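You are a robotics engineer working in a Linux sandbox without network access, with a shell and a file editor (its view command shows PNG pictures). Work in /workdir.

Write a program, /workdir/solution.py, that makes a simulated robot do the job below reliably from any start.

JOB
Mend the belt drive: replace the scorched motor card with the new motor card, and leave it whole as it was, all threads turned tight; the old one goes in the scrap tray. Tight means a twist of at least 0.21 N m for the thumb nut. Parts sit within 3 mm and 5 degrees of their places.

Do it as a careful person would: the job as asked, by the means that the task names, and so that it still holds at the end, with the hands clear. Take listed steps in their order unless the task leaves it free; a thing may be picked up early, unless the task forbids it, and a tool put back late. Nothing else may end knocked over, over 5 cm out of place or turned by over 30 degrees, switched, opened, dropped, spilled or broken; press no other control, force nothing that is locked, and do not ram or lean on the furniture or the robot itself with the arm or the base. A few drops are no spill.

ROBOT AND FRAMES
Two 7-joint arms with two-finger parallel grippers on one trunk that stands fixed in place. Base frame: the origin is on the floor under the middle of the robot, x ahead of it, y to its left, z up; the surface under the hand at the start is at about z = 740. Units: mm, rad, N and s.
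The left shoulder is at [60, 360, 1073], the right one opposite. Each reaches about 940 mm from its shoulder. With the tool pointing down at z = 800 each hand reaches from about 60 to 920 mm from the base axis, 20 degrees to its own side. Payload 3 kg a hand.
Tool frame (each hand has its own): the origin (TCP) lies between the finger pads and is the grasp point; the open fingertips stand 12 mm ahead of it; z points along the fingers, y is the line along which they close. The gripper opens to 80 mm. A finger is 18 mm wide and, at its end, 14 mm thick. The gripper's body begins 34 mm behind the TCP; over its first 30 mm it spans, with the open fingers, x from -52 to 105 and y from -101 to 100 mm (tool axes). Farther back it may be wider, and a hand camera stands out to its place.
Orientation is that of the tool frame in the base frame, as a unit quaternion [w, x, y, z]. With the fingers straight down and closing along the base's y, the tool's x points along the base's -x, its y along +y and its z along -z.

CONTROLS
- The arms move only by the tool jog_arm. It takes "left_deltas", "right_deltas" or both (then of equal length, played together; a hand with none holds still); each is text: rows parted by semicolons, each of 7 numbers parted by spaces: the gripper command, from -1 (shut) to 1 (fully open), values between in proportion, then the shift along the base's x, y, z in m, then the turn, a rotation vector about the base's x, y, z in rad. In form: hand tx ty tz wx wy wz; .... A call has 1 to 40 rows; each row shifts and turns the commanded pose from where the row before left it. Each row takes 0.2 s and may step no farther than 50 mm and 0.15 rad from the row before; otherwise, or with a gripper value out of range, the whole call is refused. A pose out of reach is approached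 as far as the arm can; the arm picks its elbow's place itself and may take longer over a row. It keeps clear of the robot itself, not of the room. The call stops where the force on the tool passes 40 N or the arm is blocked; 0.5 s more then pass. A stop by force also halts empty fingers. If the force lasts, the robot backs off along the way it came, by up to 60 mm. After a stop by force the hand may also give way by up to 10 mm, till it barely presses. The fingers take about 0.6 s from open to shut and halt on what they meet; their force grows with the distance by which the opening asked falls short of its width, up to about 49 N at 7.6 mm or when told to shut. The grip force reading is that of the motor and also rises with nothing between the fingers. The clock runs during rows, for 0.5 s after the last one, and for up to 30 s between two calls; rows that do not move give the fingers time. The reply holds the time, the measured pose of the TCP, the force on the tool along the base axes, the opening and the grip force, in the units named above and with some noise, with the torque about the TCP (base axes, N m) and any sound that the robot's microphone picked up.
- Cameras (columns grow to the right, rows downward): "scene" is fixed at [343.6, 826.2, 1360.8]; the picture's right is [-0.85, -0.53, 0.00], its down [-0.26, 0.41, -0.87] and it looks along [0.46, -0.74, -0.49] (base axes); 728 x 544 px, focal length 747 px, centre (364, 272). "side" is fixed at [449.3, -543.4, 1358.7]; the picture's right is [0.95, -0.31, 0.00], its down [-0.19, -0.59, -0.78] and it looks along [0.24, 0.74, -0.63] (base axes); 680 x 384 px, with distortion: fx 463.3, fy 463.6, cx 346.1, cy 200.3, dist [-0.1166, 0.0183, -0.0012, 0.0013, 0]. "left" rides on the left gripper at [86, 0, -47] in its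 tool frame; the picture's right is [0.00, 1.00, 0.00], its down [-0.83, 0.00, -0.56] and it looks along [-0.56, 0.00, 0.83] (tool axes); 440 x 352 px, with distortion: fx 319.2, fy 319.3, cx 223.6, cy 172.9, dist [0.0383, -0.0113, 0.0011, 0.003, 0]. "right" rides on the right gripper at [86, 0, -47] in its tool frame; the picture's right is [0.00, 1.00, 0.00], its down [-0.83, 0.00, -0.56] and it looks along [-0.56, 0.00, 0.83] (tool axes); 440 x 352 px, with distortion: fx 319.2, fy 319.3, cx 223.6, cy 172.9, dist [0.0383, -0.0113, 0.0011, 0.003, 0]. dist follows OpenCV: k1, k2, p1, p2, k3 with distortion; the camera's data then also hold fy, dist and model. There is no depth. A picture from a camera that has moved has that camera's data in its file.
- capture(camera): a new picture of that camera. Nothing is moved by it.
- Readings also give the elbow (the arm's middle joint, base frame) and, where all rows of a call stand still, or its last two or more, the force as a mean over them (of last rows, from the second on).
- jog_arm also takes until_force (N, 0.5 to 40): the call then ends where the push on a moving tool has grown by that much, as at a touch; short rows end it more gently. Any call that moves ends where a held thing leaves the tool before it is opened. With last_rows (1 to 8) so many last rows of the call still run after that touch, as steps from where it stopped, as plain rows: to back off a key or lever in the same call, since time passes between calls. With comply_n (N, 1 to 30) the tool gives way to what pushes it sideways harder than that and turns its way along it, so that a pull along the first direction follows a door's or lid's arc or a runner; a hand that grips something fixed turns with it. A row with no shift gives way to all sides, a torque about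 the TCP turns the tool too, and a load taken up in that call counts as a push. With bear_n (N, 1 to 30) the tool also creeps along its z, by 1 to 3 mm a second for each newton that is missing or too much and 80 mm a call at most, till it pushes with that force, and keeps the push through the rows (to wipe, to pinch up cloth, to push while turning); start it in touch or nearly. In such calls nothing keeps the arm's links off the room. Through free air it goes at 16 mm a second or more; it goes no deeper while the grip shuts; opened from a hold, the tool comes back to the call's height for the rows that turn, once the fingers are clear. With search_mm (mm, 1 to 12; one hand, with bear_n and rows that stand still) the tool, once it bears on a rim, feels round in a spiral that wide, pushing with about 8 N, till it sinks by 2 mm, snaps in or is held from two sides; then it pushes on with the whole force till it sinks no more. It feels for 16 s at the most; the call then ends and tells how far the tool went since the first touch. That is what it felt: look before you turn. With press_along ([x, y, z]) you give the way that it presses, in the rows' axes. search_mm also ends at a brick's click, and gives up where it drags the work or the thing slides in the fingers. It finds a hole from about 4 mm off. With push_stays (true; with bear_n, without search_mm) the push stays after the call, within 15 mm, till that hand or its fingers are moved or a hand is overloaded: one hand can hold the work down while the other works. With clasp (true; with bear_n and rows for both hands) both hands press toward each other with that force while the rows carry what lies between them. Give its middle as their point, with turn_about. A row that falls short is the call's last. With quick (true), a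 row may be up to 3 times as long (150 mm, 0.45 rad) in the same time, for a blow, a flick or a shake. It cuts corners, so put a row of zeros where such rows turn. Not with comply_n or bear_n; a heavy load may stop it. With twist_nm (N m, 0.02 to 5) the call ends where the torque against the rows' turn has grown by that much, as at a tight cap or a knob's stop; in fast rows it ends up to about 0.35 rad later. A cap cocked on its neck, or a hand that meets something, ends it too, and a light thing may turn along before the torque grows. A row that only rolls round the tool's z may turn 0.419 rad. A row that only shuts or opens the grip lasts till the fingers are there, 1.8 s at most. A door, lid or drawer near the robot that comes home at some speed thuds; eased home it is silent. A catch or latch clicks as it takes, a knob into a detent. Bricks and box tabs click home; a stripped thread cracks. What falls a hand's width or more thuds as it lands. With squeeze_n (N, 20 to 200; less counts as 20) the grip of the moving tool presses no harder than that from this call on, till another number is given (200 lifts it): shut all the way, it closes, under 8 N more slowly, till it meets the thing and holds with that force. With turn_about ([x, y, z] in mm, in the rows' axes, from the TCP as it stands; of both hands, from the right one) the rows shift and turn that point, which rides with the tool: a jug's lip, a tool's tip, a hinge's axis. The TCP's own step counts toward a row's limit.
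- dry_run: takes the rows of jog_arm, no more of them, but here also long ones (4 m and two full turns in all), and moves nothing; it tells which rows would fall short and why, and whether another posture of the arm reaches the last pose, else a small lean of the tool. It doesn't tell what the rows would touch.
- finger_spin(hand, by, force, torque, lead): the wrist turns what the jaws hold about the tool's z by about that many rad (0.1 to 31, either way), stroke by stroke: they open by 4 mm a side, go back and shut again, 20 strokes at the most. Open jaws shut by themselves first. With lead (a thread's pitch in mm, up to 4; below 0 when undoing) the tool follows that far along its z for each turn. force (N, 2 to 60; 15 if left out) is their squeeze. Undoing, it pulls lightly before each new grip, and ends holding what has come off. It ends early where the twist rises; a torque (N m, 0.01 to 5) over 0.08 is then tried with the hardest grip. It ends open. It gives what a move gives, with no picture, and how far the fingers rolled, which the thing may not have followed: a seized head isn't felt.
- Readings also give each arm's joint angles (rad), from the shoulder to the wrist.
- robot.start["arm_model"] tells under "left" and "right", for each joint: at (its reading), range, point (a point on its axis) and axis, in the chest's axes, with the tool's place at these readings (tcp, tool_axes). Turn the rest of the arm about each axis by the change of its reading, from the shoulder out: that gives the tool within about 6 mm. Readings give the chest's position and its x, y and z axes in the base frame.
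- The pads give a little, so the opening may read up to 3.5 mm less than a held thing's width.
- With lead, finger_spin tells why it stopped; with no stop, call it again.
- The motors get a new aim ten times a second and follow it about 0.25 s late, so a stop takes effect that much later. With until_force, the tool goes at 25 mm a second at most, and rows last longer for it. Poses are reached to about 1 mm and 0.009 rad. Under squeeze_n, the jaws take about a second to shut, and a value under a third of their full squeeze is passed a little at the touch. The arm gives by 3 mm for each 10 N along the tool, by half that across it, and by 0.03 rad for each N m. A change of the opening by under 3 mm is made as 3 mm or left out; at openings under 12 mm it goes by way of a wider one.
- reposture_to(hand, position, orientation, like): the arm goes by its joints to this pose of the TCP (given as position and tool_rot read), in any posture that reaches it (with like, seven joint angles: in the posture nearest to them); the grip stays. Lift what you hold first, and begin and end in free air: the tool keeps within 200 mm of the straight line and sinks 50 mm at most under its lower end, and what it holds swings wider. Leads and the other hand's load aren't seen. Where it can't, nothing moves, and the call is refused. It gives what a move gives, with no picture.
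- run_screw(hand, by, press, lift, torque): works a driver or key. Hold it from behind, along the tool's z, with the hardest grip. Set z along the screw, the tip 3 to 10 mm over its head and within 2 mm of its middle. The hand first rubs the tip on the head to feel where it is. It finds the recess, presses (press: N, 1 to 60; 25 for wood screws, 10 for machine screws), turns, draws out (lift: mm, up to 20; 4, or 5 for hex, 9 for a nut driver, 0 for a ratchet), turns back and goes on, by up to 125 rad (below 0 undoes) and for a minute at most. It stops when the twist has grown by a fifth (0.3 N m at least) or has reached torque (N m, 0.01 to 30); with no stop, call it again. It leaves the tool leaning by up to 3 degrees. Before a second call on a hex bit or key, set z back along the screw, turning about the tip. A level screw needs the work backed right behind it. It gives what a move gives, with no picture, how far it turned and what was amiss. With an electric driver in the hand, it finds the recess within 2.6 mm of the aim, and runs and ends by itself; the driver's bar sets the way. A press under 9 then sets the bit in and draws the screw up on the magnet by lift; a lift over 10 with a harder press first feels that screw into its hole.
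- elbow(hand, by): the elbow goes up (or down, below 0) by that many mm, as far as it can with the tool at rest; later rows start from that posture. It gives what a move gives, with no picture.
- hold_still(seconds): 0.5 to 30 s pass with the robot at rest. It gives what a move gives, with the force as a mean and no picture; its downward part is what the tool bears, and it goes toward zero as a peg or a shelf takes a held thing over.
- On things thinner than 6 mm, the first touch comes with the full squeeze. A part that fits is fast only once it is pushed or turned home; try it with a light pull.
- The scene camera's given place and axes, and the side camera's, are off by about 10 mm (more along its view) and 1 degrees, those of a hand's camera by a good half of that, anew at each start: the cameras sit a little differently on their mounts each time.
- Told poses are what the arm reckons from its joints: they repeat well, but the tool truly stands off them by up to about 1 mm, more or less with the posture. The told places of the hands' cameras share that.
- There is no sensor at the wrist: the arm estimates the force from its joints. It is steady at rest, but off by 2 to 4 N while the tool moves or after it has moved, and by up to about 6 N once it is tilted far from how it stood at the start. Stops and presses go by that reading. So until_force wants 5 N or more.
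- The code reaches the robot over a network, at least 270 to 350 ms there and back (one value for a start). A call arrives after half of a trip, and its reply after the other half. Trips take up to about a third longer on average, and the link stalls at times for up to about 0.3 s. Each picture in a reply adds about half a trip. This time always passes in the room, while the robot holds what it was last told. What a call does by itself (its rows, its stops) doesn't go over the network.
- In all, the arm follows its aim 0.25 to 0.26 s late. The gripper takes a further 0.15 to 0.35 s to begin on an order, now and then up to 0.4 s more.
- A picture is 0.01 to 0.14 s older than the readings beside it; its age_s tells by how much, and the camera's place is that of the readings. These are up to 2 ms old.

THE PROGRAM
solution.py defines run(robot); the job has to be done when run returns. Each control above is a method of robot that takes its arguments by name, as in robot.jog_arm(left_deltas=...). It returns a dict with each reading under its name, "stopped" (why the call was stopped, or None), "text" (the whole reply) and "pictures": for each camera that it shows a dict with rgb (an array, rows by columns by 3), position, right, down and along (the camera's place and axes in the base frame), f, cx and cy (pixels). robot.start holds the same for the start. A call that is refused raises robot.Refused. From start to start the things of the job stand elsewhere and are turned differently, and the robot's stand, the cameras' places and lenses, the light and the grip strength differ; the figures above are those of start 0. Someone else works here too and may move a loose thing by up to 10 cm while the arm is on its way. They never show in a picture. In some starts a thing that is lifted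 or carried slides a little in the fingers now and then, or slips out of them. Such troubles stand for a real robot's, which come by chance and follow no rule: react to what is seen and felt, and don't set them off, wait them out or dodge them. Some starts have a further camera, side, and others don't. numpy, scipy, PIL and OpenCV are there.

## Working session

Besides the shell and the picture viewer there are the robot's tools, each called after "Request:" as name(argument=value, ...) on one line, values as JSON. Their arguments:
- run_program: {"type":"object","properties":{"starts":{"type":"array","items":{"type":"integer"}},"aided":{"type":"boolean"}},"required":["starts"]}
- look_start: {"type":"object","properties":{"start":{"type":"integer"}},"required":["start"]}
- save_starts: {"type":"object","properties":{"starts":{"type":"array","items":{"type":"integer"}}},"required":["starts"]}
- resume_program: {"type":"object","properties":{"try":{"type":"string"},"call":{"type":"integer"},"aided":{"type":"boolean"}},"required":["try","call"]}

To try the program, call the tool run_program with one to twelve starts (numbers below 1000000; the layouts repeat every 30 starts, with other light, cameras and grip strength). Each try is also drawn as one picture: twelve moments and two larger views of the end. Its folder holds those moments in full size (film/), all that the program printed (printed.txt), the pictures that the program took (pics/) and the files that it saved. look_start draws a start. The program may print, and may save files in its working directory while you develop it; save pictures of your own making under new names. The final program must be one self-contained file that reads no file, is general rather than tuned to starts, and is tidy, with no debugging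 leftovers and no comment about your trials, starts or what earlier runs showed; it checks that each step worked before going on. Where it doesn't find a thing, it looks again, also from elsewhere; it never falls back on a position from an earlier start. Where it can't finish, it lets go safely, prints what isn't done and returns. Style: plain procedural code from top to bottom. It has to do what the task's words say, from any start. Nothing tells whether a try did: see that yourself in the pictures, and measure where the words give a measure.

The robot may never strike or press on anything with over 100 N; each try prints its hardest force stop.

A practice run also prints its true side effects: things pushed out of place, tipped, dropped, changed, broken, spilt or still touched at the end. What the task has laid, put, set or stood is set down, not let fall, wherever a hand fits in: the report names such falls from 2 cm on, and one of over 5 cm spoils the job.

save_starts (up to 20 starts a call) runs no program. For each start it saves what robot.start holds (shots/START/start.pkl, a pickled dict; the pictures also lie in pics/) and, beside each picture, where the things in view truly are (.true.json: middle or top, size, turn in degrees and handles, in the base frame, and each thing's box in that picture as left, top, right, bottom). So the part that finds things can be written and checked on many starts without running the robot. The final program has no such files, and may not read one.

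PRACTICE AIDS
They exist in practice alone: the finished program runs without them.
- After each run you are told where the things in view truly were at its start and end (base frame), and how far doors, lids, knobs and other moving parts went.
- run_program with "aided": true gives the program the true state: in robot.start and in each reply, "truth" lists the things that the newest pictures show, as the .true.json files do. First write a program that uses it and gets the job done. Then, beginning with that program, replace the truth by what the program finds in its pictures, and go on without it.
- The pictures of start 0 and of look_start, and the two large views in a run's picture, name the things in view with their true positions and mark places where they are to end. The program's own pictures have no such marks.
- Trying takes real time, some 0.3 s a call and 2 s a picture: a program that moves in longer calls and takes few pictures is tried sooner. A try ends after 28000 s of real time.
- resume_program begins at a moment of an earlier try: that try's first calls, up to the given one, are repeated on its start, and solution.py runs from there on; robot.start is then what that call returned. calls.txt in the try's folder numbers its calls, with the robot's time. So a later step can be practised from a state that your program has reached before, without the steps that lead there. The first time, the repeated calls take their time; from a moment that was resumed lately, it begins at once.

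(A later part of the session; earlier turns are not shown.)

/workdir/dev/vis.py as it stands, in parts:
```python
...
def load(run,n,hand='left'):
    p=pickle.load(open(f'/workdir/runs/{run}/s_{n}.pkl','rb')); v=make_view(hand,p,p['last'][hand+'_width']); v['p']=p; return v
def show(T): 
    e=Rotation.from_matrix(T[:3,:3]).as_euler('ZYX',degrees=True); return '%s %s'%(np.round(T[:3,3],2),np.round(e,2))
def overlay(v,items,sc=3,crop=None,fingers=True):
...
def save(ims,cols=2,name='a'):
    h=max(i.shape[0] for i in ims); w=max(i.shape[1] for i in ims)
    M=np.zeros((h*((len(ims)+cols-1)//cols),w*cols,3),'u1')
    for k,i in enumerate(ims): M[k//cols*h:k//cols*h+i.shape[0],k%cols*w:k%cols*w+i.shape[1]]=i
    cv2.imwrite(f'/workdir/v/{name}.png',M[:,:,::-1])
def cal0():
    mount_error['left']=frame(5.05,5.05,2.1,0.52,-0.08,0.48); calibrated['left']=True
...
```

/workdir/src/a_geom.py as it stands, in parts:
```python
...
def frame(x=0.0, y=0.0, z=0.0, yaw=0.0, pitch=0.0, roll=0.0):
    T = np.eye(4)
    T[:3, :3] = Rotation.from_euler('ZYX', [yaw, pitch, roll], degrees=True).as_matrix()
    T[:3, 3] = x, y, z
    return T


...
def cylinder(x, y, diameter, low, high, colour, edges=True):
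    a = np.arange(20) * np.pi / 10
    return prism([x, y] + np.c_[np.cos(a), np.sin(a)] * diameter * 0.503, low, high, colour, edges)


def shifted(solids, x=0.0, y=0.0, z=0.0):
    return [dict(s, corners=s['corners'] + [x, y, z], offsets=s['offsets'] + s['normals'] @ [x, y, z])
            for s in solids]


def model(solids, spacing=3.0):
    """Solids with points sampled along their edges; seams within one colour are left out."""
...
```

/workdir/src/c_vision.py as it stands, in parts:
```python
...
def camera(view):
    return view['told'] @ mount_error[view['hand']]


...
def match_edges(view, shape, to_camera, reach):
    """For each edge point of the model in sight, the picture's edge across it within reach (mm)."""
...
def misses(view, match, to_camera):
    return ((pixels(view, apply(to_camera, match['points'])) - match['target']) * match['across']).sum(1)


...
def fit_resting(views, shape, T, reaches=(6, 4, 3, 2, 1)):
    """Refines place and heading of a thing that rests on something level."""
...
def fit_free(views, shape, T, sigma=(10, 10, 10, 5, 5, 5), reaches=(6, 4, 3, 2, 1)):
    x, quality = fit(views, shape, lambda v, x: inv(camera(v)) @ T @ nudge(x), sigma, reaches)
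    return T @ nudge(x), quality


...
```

View /workdir/v/a.png

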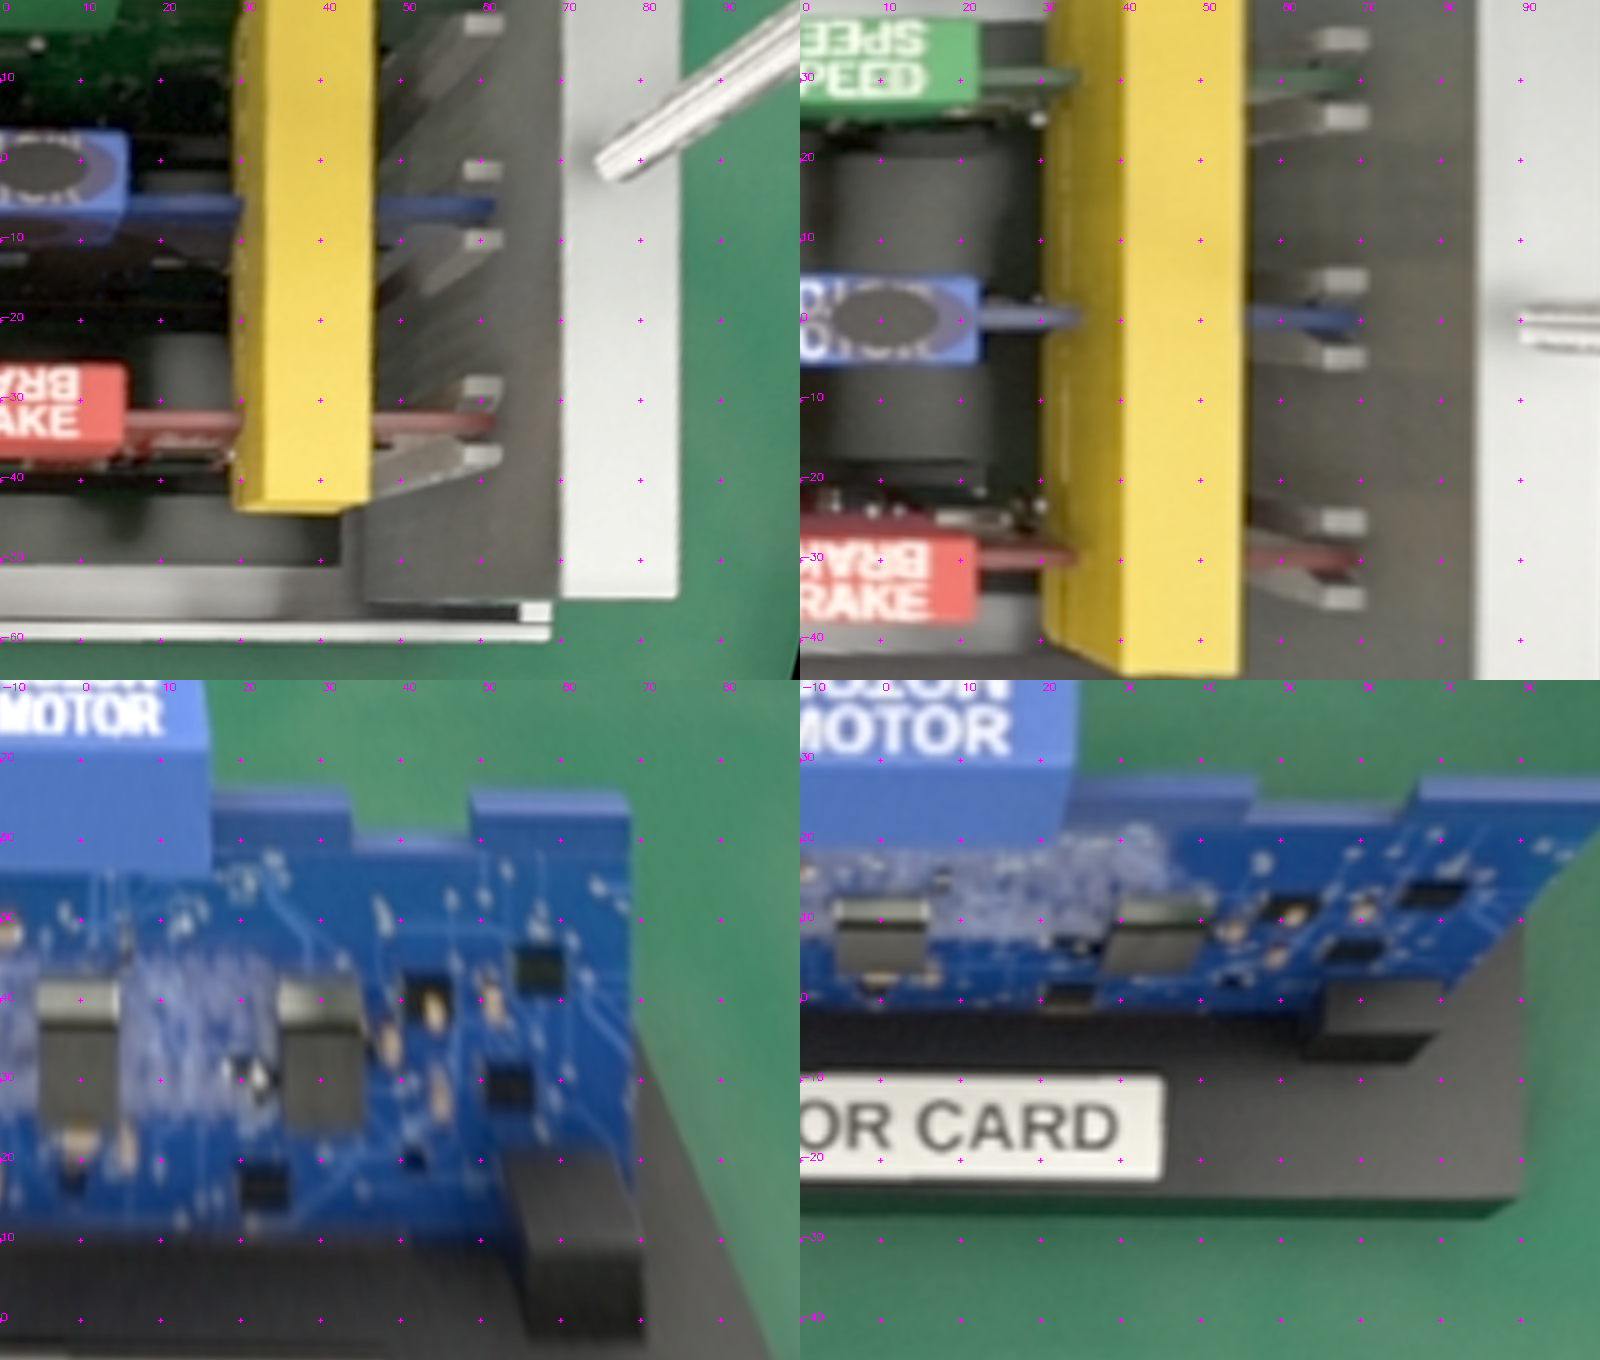

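```bash
cd /workdir/src; cat > b_parts.py <<'E'
# ---------------------------------------------------------------- the parts, each with z = 0 at its foot

TABLE = 740.0
HEIGHT_DOUBT = 0.3
STUD_X, STUD_TOP = 77.0, 141.0
COVER_Z, NUT_Z, PLATE_Z, FILTER_Z, COMB_Z, CARD_Z = 48.0, 130.0, 92.0, 109.0, 64.0, 15.0
COMB_X = 42.0


def card_solids(colour):
    tops = [box(x, 0, length, 2.4, 52.9, 58, colour) for x, length in ((-59.25, 19.5), (0, 69), (59.25, 19.5))]
    return [box(0, 0, 138, 2.4, 0, 53, colour), box(0, 0, 32, 10, 58, 72, colour)] + tops


NUT = [cylinder(0, 0, 28, 4, 16.3, YELLOW), cylinder(0, 0, 6, 17, 17, DARK)]
COVER = [box(0, 0, 180, 122, 0, 82, STEEL), box(0, 0, 50, 14, 96, 108, DARK, False),
         box(0, 0, 46, 8, 82, 96, DARK, False)]
COVER += [box(7 * i, y, 3, 32, 82.05, 82.05, DARK) for i in range(-6, 7) for y in (-33.5, 33.5)]
FILTER = [box(0, 0, 58, 58, 0, 14, LIGHT), box(0, 0, 48, 48, 14.05, 14.05, DARK)]
PLATE = [box(0, 0, 170, 100, 0, 2, LIGHT), box(0, 0, 50, 50, 2, 21, DARK)]
COMB = [box(0, 0, 14, 84, 0, 19, YELLOW)]
CARD = card_solids(BLUE)
HOLDER = [box(0, 0, 160, 48, 0, 10, DARK), box(0, -16, 71, 13, 10.05, 10.05, LIGHT)]
HOLDER += [box(x, 0, 14, 16, 10, 24, DARK, False) for x in (-59, 59)]
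TRAY = [box(0, 0, 184, 114, 0, 4, RED, False)] + [box(x, 0, 3, 104, 0, 25, RED) for x in (-93.5, 93.5)]
TRAY += [box(0, y, 174, 3, 0, 25, RED) for y in (-58.5, 58.5)]
BASE = [box(0, 0, 180, 122, 0, 48, LIGHT)]
CLOSED = BASE + shifted(COVER, z=COVER_Z) + shifted(NUT, -STUD_X, 0, NUT_Z) + shifted(NUT, STUD_X, 0, NUT_Z)
CHASSIS = [box(0, y, 180, 2.5, 0, 48, LIGHT) for y in (-59.75, 59.75)]
CHASSIS += [box(x, 0, 15, 109, 48, PLATE_Z, LIGHT) for x in (-77.5, 77.5)]
CHASSIS += [cylinder(x, 0, 6, PLATE_Z, STUD_TOP, LIGHT) for x in (-STUD_X, STUD_X)]
CHASSIS += shifted(card_solids(RED), 0, -30, CARD_Z) + shifted(card_solids(GREEN), 0, 30, CARD_Z)


E
cd ../dev; cat >> vis.py <<'E'
def tune(views,build,T,vals,free=False,it=3):
    "coordinate descent on named dimensions"
    vals=dict(vals)
    def cost(vals):
        M=model(build(**vals),2.0); c=0;n=0
        for v,P in zip(views,Ps):
            tc=inv(camera(v))@P; m=match_edges(v,M,tc,1.5); r=misses(v,m,tc)
            c-=(m['weight']*np.exp(-(r/1.0)**2)).sum()
        return c
    Ps=[T]*len(views) if not isinstance(T,list) else T
    for k in range(it):
        M=model(build(**vals),2.0)
        Ps=[(fit_free([v],M,P,(.5,.5,.3,.1,.1,.2),(2,1.5,1)) if free else fit_resting([v],M,P,(2,1.5,1)))[0] for v,P in zip(views,Ps)]
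        for n in vals:
            st=np.arange(-6,7)*(0.3 if k==0 else 0.1)
            vals[n]=round(vals[n]+st[np.argmin([cost({**vals,n:vals[n]+s}) for s in st])],2)
    print(vals); [print('  ',show(P)) for P in Ps]
    return vals,Ps
E
cat > t2.py <<'E'
exec(open('vis.py').read()); cal0()
D=frame(739,178,740,-71)
vs=[load('006_start0','in%d'%i) for i in range(4)]
def cs(colour,tl,tw,tb,tt,th,top,L):
    tops = [box(x, 0, length, th, 52.9, top, colour) for x, length in ((-(L+49.5)/2, L-49.5), (0, 69), ((L+49.5)/2, L-49.5))]
    return [box(0, 0, 2*L, th, 0, 53, colour), box(0, 0, tl, tw, tb, tt, colour)] + tops
def build(wi,wo,wy,wz,bz,by,cx,cw,cl,cz,tl,tw,tb,tt,th,top,L,sx):
    S=[box(0, y, 180, by, 0, bz, LIGHT) for y in (-61+by/2, 61-by/2)]
    S+=[box(x*(wi+wo)/2, 0, wo-wi, 2*wy, 48, wz, LIGHT) for x in (-1, 1)]
    S+=[cylinder(x, 0, 6, PLATE_Z, STUD_TOP, LIGHT) for x in (-sx, sx)]
    for y,c in((-30,RED),(0,BLUE),(30,GREEN)): S+=shifted(cs(c,tl,tw,tb,tt,th,top,L),0,y,CARD_Z)
    return S+[box(x,0,cw,cl,68,cz,YELLOW) for x in(-cx,cx)]
vals,Ps=tune(vs,build,D,dict(wi=70,wo=85,wy=54.5,wz=92,bz=48,by=2.5,cx=42,cw=14,cl=84,cz=83,tl=32,tw=10,tb=58,tt=72,th=2.4,top=58,L=69,sx=77),free=True,it=2)
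M=model(build(**vals))
ims=[overlay(vs[i],[(M,Ps[i])],2) for i in(1,2)]
w=[load('006_start0','fan0'),load('006_start0','fan1')]
b2=lambda pl,pw,pt,fw,fh:[box(0,0,pl,pw,0,pt,LIGHT),box(0,0,fw,fw,pt,fh,DARK)]
vals,Ps=tune(w,b2,D@frame(0,0,92),dict(pl=170,pw=100,pt=2,fw=50,fh=21),it=2)
ims.append(overlay(w[0],[(model(b2(**vals)),Ps[0])],2))
w=[load('005_start0','in%d'%i) for i in range(3)]
b2=lambda w,h,m:[box(0,0,w,w,0,h,LIGHT),box(0,0,m,m,h+.05,h+.05,DARK)]
vals,Ps=tune(w,b2,D@frame(0,0,109),dict(w=58,h=14,m=48),it=2)
w=[load('003_start0','card0'),load('003_start0','card1')]
b2=lambda h,lx,ly,lw,tl,tw,tb,tt,th,top,L,foot:[box(0, 0, 160, 48, 0, h, DARK), box(0, ly, lx, lw, h+.05, h+.05, LIGHT)]+HOLDER[2:]+shifted(cs(BLUE,tl,tw,tb,tt,th,top,L),0,0,foot)
vals,Ps=tune(w,b2,frame(836,451,740,-102),dict(h=10,lx=71,ly=-16,lw=13,tl=32,tw=10,tb=58,tt=72,th=2.4,top=58,L=69,foot=5),it=2)
ims.append(overlay(w[0],[(model(b2(**vals)),Ps[0])],2))
save(ims)
E
time python3 t2.py
```

```text
{'wi': np.float64(70.1), 'wo': np.float64(84.7), 'wy': np.float64(54.7), 'wz': np.float64(91.9), 'bz': np.float64(46.0), 'by': np.float64(2.7), 'cx': np.float64(41.9), 'cw': np.float64(14.0), 'cl': np.float64(84.0), 'cz': np.float64(83.4), 'tl': np.float64(32.0), 'tw': np.float64(10.0), 'tb': np.float64(57.4), 'tt': np.float64(72.4), 'th': np.float64(2.1), 'top': np.float64(59.5), 'L': np.float64(68.1), 'sx': np.float64(76.8)}
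   [739.05 177.63 739.75] [-71.25  -0.02  -0.24]
   [739.42 177.71 739.66] [-71.32  -0.01   0.03]
   [739.15 178.18 739.61] [-71.27   0.18  -0.14]
   [739.33 178.08 739.53] [-71.25   0.06  -0.16]
{'pl': np.float64(171.3), 'pw': np.float64(100.3), 'pt': np.float64(2.5), 'fw': np.float64(50.0), 'fh': np.float64(20.5)}
   [739.49 177.74 832.  ] [-71.28   0.     0.  ]
   [739.81 178.01 832.  ] [-71.28   0.     0.  ]
{'w': np.float64(58.0), 'h': np.float64(14.0), 'm': np.float64(48.0)}
   [739.34 177.55 849.  ] [-71.37   0.     0.  ]
   [739.57 178.15 849.  ] [-71.27   0.     0.  ]
   [739.01 177.44 849.  ] [-71.46   0.     0.  ]
{'h': np.float64(11.0), 'lx': np.float64(70.9), 'ly': np.float64(-16.0), 'lw': np.float64(12.4), 'tl': np.float64(32.0), 'tw': np.float64(9.2), 'tb': np.float64(55.6), 'tt': np.float64(71.7), 'th': np.float64(2.2), 'top': np.float64(58.5), 'L': np.float64(69.0), 'foot': np.float64(5.0)}
   [836.41 451.26 740.  ] [-102.41    0.      0.  ]
   [835.94 451.49 740.  ] [-102.4    0.     0. ]
real	1m36.469s
user	1m36.437s
sys	0m0.156s
```

View /workdir/v/a.png

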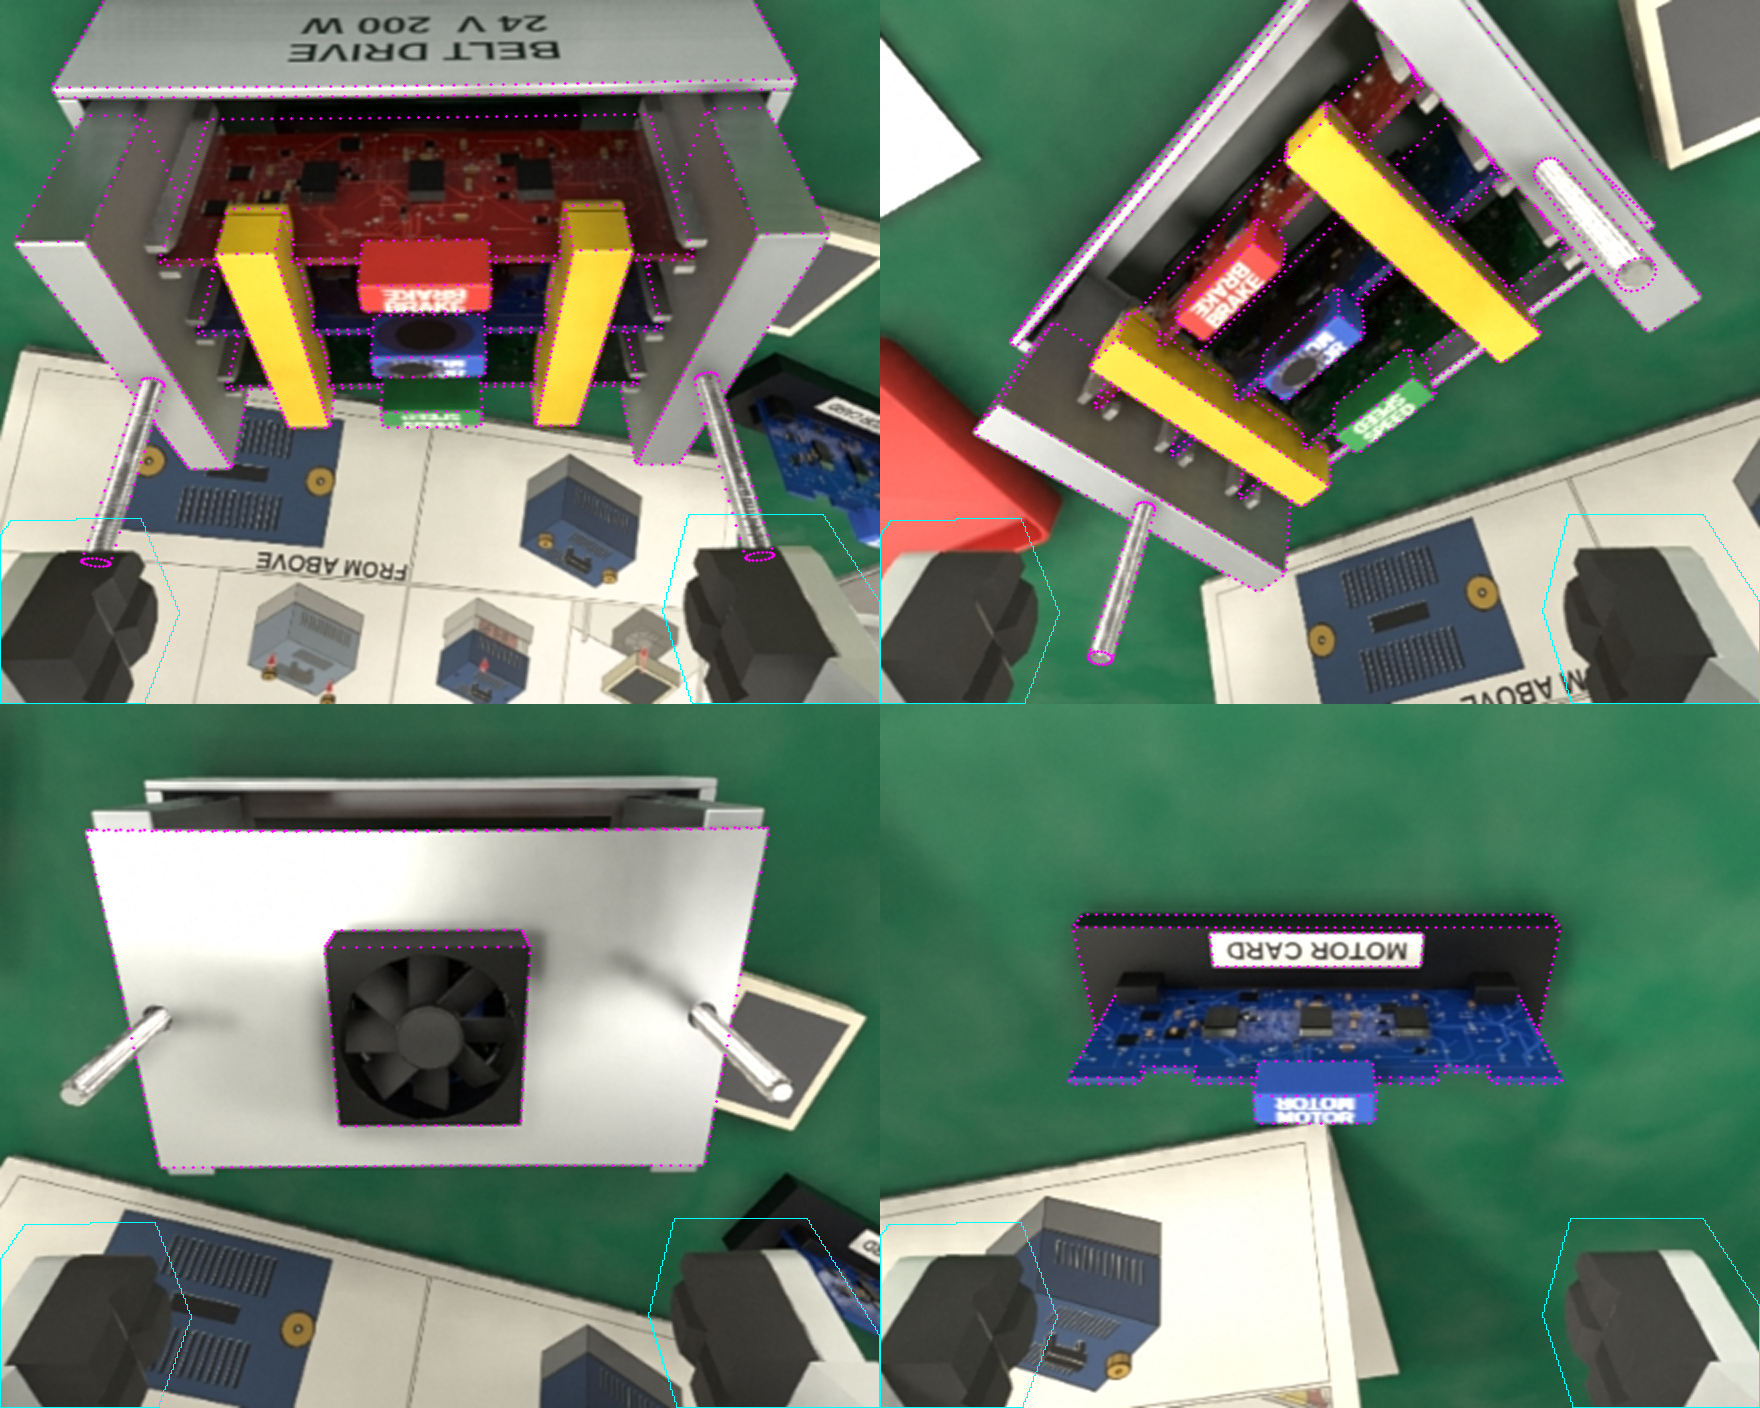

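```bash
cd /workdir; ls; ls dev src runs v | head -100; cat src/a_geom.py; cat src/b_parts.py
```

```text
dev
pics
runs
shots
solution.py
src
start0
v
dev:
base.py
cal0.pkl
e1.py
geo.py
lay.py
lay2.py
mont.py
t1.py
t2.py
topd.py
vis.py

runs:
003_start0
004_start0
005_start0
005_start9
006_start0

src:
a_geom.py
b_parts.py
c_vision.py

v:
a.png
b.png
c.png
m0.png
m1.png
m2.png
import cv2
import numpy as np
from scipy.spatial.transform import Rotation

# ---------------------------------------------------------------- frames (4 x 4, mm, degrees)


def frame(x=0.0, y=0.0, z=0.0, yaw=0.0, pitch=0.0, roll=0.0):
    T = np.eye(4)
    T[:3, :3] = Rotation.from_euler('ZYX', [yaw, pitch, roll], degrees=True).as_matrix()
    T[:3, 3] = x, y, z
    return T


def nudge(v):
    """The frame of a shift v[:3] and a rotation vector v[3:] in degrees."""
    T = np.eye(4)
    T[:3, :3] = cv2.Rodrigues(np.radians(np.asarray(v[3:6], float)))[0]
    T[:3, 3] = v[:3]
    return T


def inv(T):
    out = np.eye(4)
    out[:3, :3] = T[:3, :3].T
    out[:3, 3] = -T[:3, :3].T @ T[:3, 3]
    return out


def apply(T, points):
    return np.asarray(points, float) @ T[:3, :3].T + T[:3, 3]


def moved(T, x=0.0, y=0.0, z=0.0):
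    return frame(x, y, z) @ T


def yaw_of(T):
    return np.degrees(np.arctan2(T[1, 0], T[0, 0]))


def wrap(angle, period=360.0):
    return (angle + period / 2) % period - period / 2


def turn_between(A, B):
    return np.degrees(Rotation.from_matrix(B[:3, :3] @ A[:3, :3].T).as_rotvec())


def gap(A, B):
    """How far two frames lie apart, in mm and in degrees."""
    return np.linalg.norm(A[:3, 3] - B[:3, 3]), np.linalg.norm(turn_between(A, B))


def fingers_down(x=0.0, y=0.0, z=0.0, yaw=0.0, pitch=0.0):
    """A tool frame that points down. A positive pitch lifts the hand's camera."""
    return frame(x, y, z, yaw, pitch) @ np.diag([-1.0, 1.0, -1.0, 1.0])


# ---------------------------------------------------------------- solid models

OTHER, GREEN, STEEL, BLUE, YELLOW, DARK, LIGHT, RED = range(8)


def prism(outline, low, high, colour, edges=True):
    outline = np.asarray(outline, float)
    n = len(outline)
    side = np.roll(outline, -1, 0) - outline
    normals = np.c_[side[:, 1], -side[:, 0], np.zeros(n)] / np.linalg.norm(side, axis=1)[:, None]
    normals = np.r_[normals, [[0, 0, -1], [0, 0, 1]]]
    corners = np.r_[np.c_[outline, np.full(n, low)], np.c_[outline, np.full(n, high)]]
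    offsets = (normals @ corners.T).max(1)
    return dict(corners=corners, normals=normals, offsets=offsets, colour=colour, edges=edges,
                flat=high - low < 0.1)


def box(x, y, length, width, low, high, colour, edges=True):
    signs = np.array([[-1, -1], [1, -1], [1, 1], [-1, 1]])
    return prism([x, y] + signs * [length / 2, width / 2], low, high, colour, edges)


def cylinder(x, y, diameter, low, high, colour, edges=True):
    a = np.arange(20) * np.pi / 10
    return prism([x, y] + np.c_[np.cos(a), np.sin(a)] * diameter * 0.503, low, high, colour, edges)


def shifted(solids, x=0.0, y=0.0, z=0.0):
    return [dict(s, corners=s['corners'] + [x, y, z], offsets=s['offsets'] + s['normals'] @ [x, y, z])
            for s in solids]


def model(solids, spacing=3.0):
    """Solids with points sampled along their edges; seams within one colour are left out."""
    rows = []
    for s in solids:
        n = len(s['corners']) // 2
        for i in range(n if s['edges'] else 0):
            j = (i + 1) % n
            lines = [(n + i, n + j, i, n + 1)]
            if not s['flat']:
                lines += [(i, j, i, n), (j, n + j, i, j)]
            for a, b, face_a, face_b in lines:
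                start, run = s['corners'][a], s['corners'][b] - s['corners'][a]
                length = np.linalg.norm(run)
                count = max(1, int(length / spacing))
                normal_a, normal_b = s['normals'][face_a], s['normals'][face_b]
                points = start + np.outer((np.arange(count) + 0.5) / count, run)
                seam = np.zeros(count, bool)
                for other in solids:
                    if other is not s and other['colour'] == s['colour'] and not s['flat']:
                        for step in (normal_a - normal_b, normal_b - normal_a):
                            depth = (points + 0.1 * step) @ other['normals'].T - other['offsets']
                            seam |= (depth < 0).all(1)
                outward = normal_a if s['flat'] else normal_a + normal_b
                if s['flat']:
                    normal_a = normal_b
                kind = s['flat'] or normal_a @ normal_b < 0.7, s['flat'], s['colour']
                rows += [np.r_[p, run / length, normal_a, normal_b, outward, kind] for p in points[~seam]]
    rows = np.array(rows)
    return dict(solids=solids, points=rows[:, :3], tangents=rows[:, 3:6], normal_a=rows[:, 6:9],
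                normal_b=rows[:, 9:12], outward=rows[:, 12:15], sharp=rows[:, 15] > 0, mark=rows[:, 16] > 0,
                colour=rows[:, 17], corners=np.concatenate([s['corners'] for s in solids]))


def hidden(points, eye, solids):
    """Which of the points the solids hide from the eye."""
    result = np.zeros(len(points), bool)
    for s in solids:
        if s['flat']:
            continue
        room = s['offsets'] - 0.15 - s['normals'] @ eye
        rate = (points - eye) @ s['normals'].T
        rate = np.where(np.abs(rate) < 1e-9, 1e-9, rate)
        t = room / rate
        enter = np.where(rate < 0, t, 0).max(1)
        leave = np.where(rate > 0, t, 1).min(1)
        result |= np.maximum(enter, 0) < np.minimum(leave, 1)
    return result


# ---------------------------------------------------------------- the parts, each with z = 0 at its foot

TABLE = 740.0
HEIGHT_DOUBT = 0.3
STUD_X, STUD_TOP = 77.0, 141.0
COVER_Z, NUT_Z, PLATE_Z, FILTER_Z, COMB_Z, CARD_Z = 48.0, 130.0, 92.0, 109.0, 64.0, 15.0
COMB_X = 42.0


def card_solids(colour):
    tops = [box(x, 0, length, 2.4, 52.9, 58, colour) for x, length in ((-59.25, 19.5), (0, 69), (59.25, 19.5))]
    return [box(0, 0, 138, 2.4, 0, 53, colour), box(0, 0, 32, 10, 58, 72, colour)] + tops


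NUT = [cylinder(0, 0, 28, 4, 16.3, YELLOW), cylinder(0, 0, 6, 17, 17, DARK)]
COVER = [box(0, 0, 180, 122, 0, 82, STEEL), box(0, 0, 50, 14, 96, 108, DARK, False),
         box(0, 0, 46, 8, 82, 96, DARK, False)]
COVER += [box(7 * i, y, 3, 32, 82.05, 82.05, DARK) for i in range(-6, 7) for y in (-33.5, 33.5)]
FILTER = [box(0, 0, 58, 58, 0, 14, LIGHT), box(0, 0, 48, 48, 14.05, 14.05, DARK)]
PLATE = [box(0, 0, 170, 100, 0, 2, LIGHT), box(0, 0, 50, 50, 2, 21, DARK)]
COMB = [box(0, 0, 14, 84, 0, 19, YELLOW)]
CARD = card_solids(BLUE)
HOLDER = [box(0, 0, 160, 48, 0, 10, DARK), box(0, -16, 71, 13, 10.05, 10.05, LIGHT)]
HOLDER += [box(x, 0, 14, 16, 10, 24, DARK, False) for x in (-59, 59)]
TRAY = [box(0, 0, 184, 114, 0, 4, RED, False)] + [box(x, 0, 3, 104, 0, 25, RED) for x in (-93.5, 93.5)]
TRAY += [box(0, y, 174, 3, 0, 25, RED) for y in (-58.5, 58.5)]
BASE = [box(0, 0, 180, 122, 0, 48, LIGHT)]
CLOSED = BASE + shifted(COVER, z=COVER_Z) + shifted(NUT, -STUD_X, 0, NUT_Z) + shifted(NUT, STUD_X, 0, NUT_Z)
CHASSIS = [box(0, y, 180, 2.5, 0, 48, LIGHT) for y in (-59.75, 59.75)]
CHASSIS += [box(x, 0, 15, 109, 48, PLATE_Z, LIGHT) for x in (-77.5, 77.5)]
CHASSIS += [cylinder(x, 0, 6, PLATE_Z, STUD_TOP, LIGHT) for x in (-STUD_X, STUD_X)]
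CHASSIS += shifted(card_solids(RED), 0, -30, CARD_Z) + shifted(card_solids(GREEN), 0, 30, CARD_Z)
```

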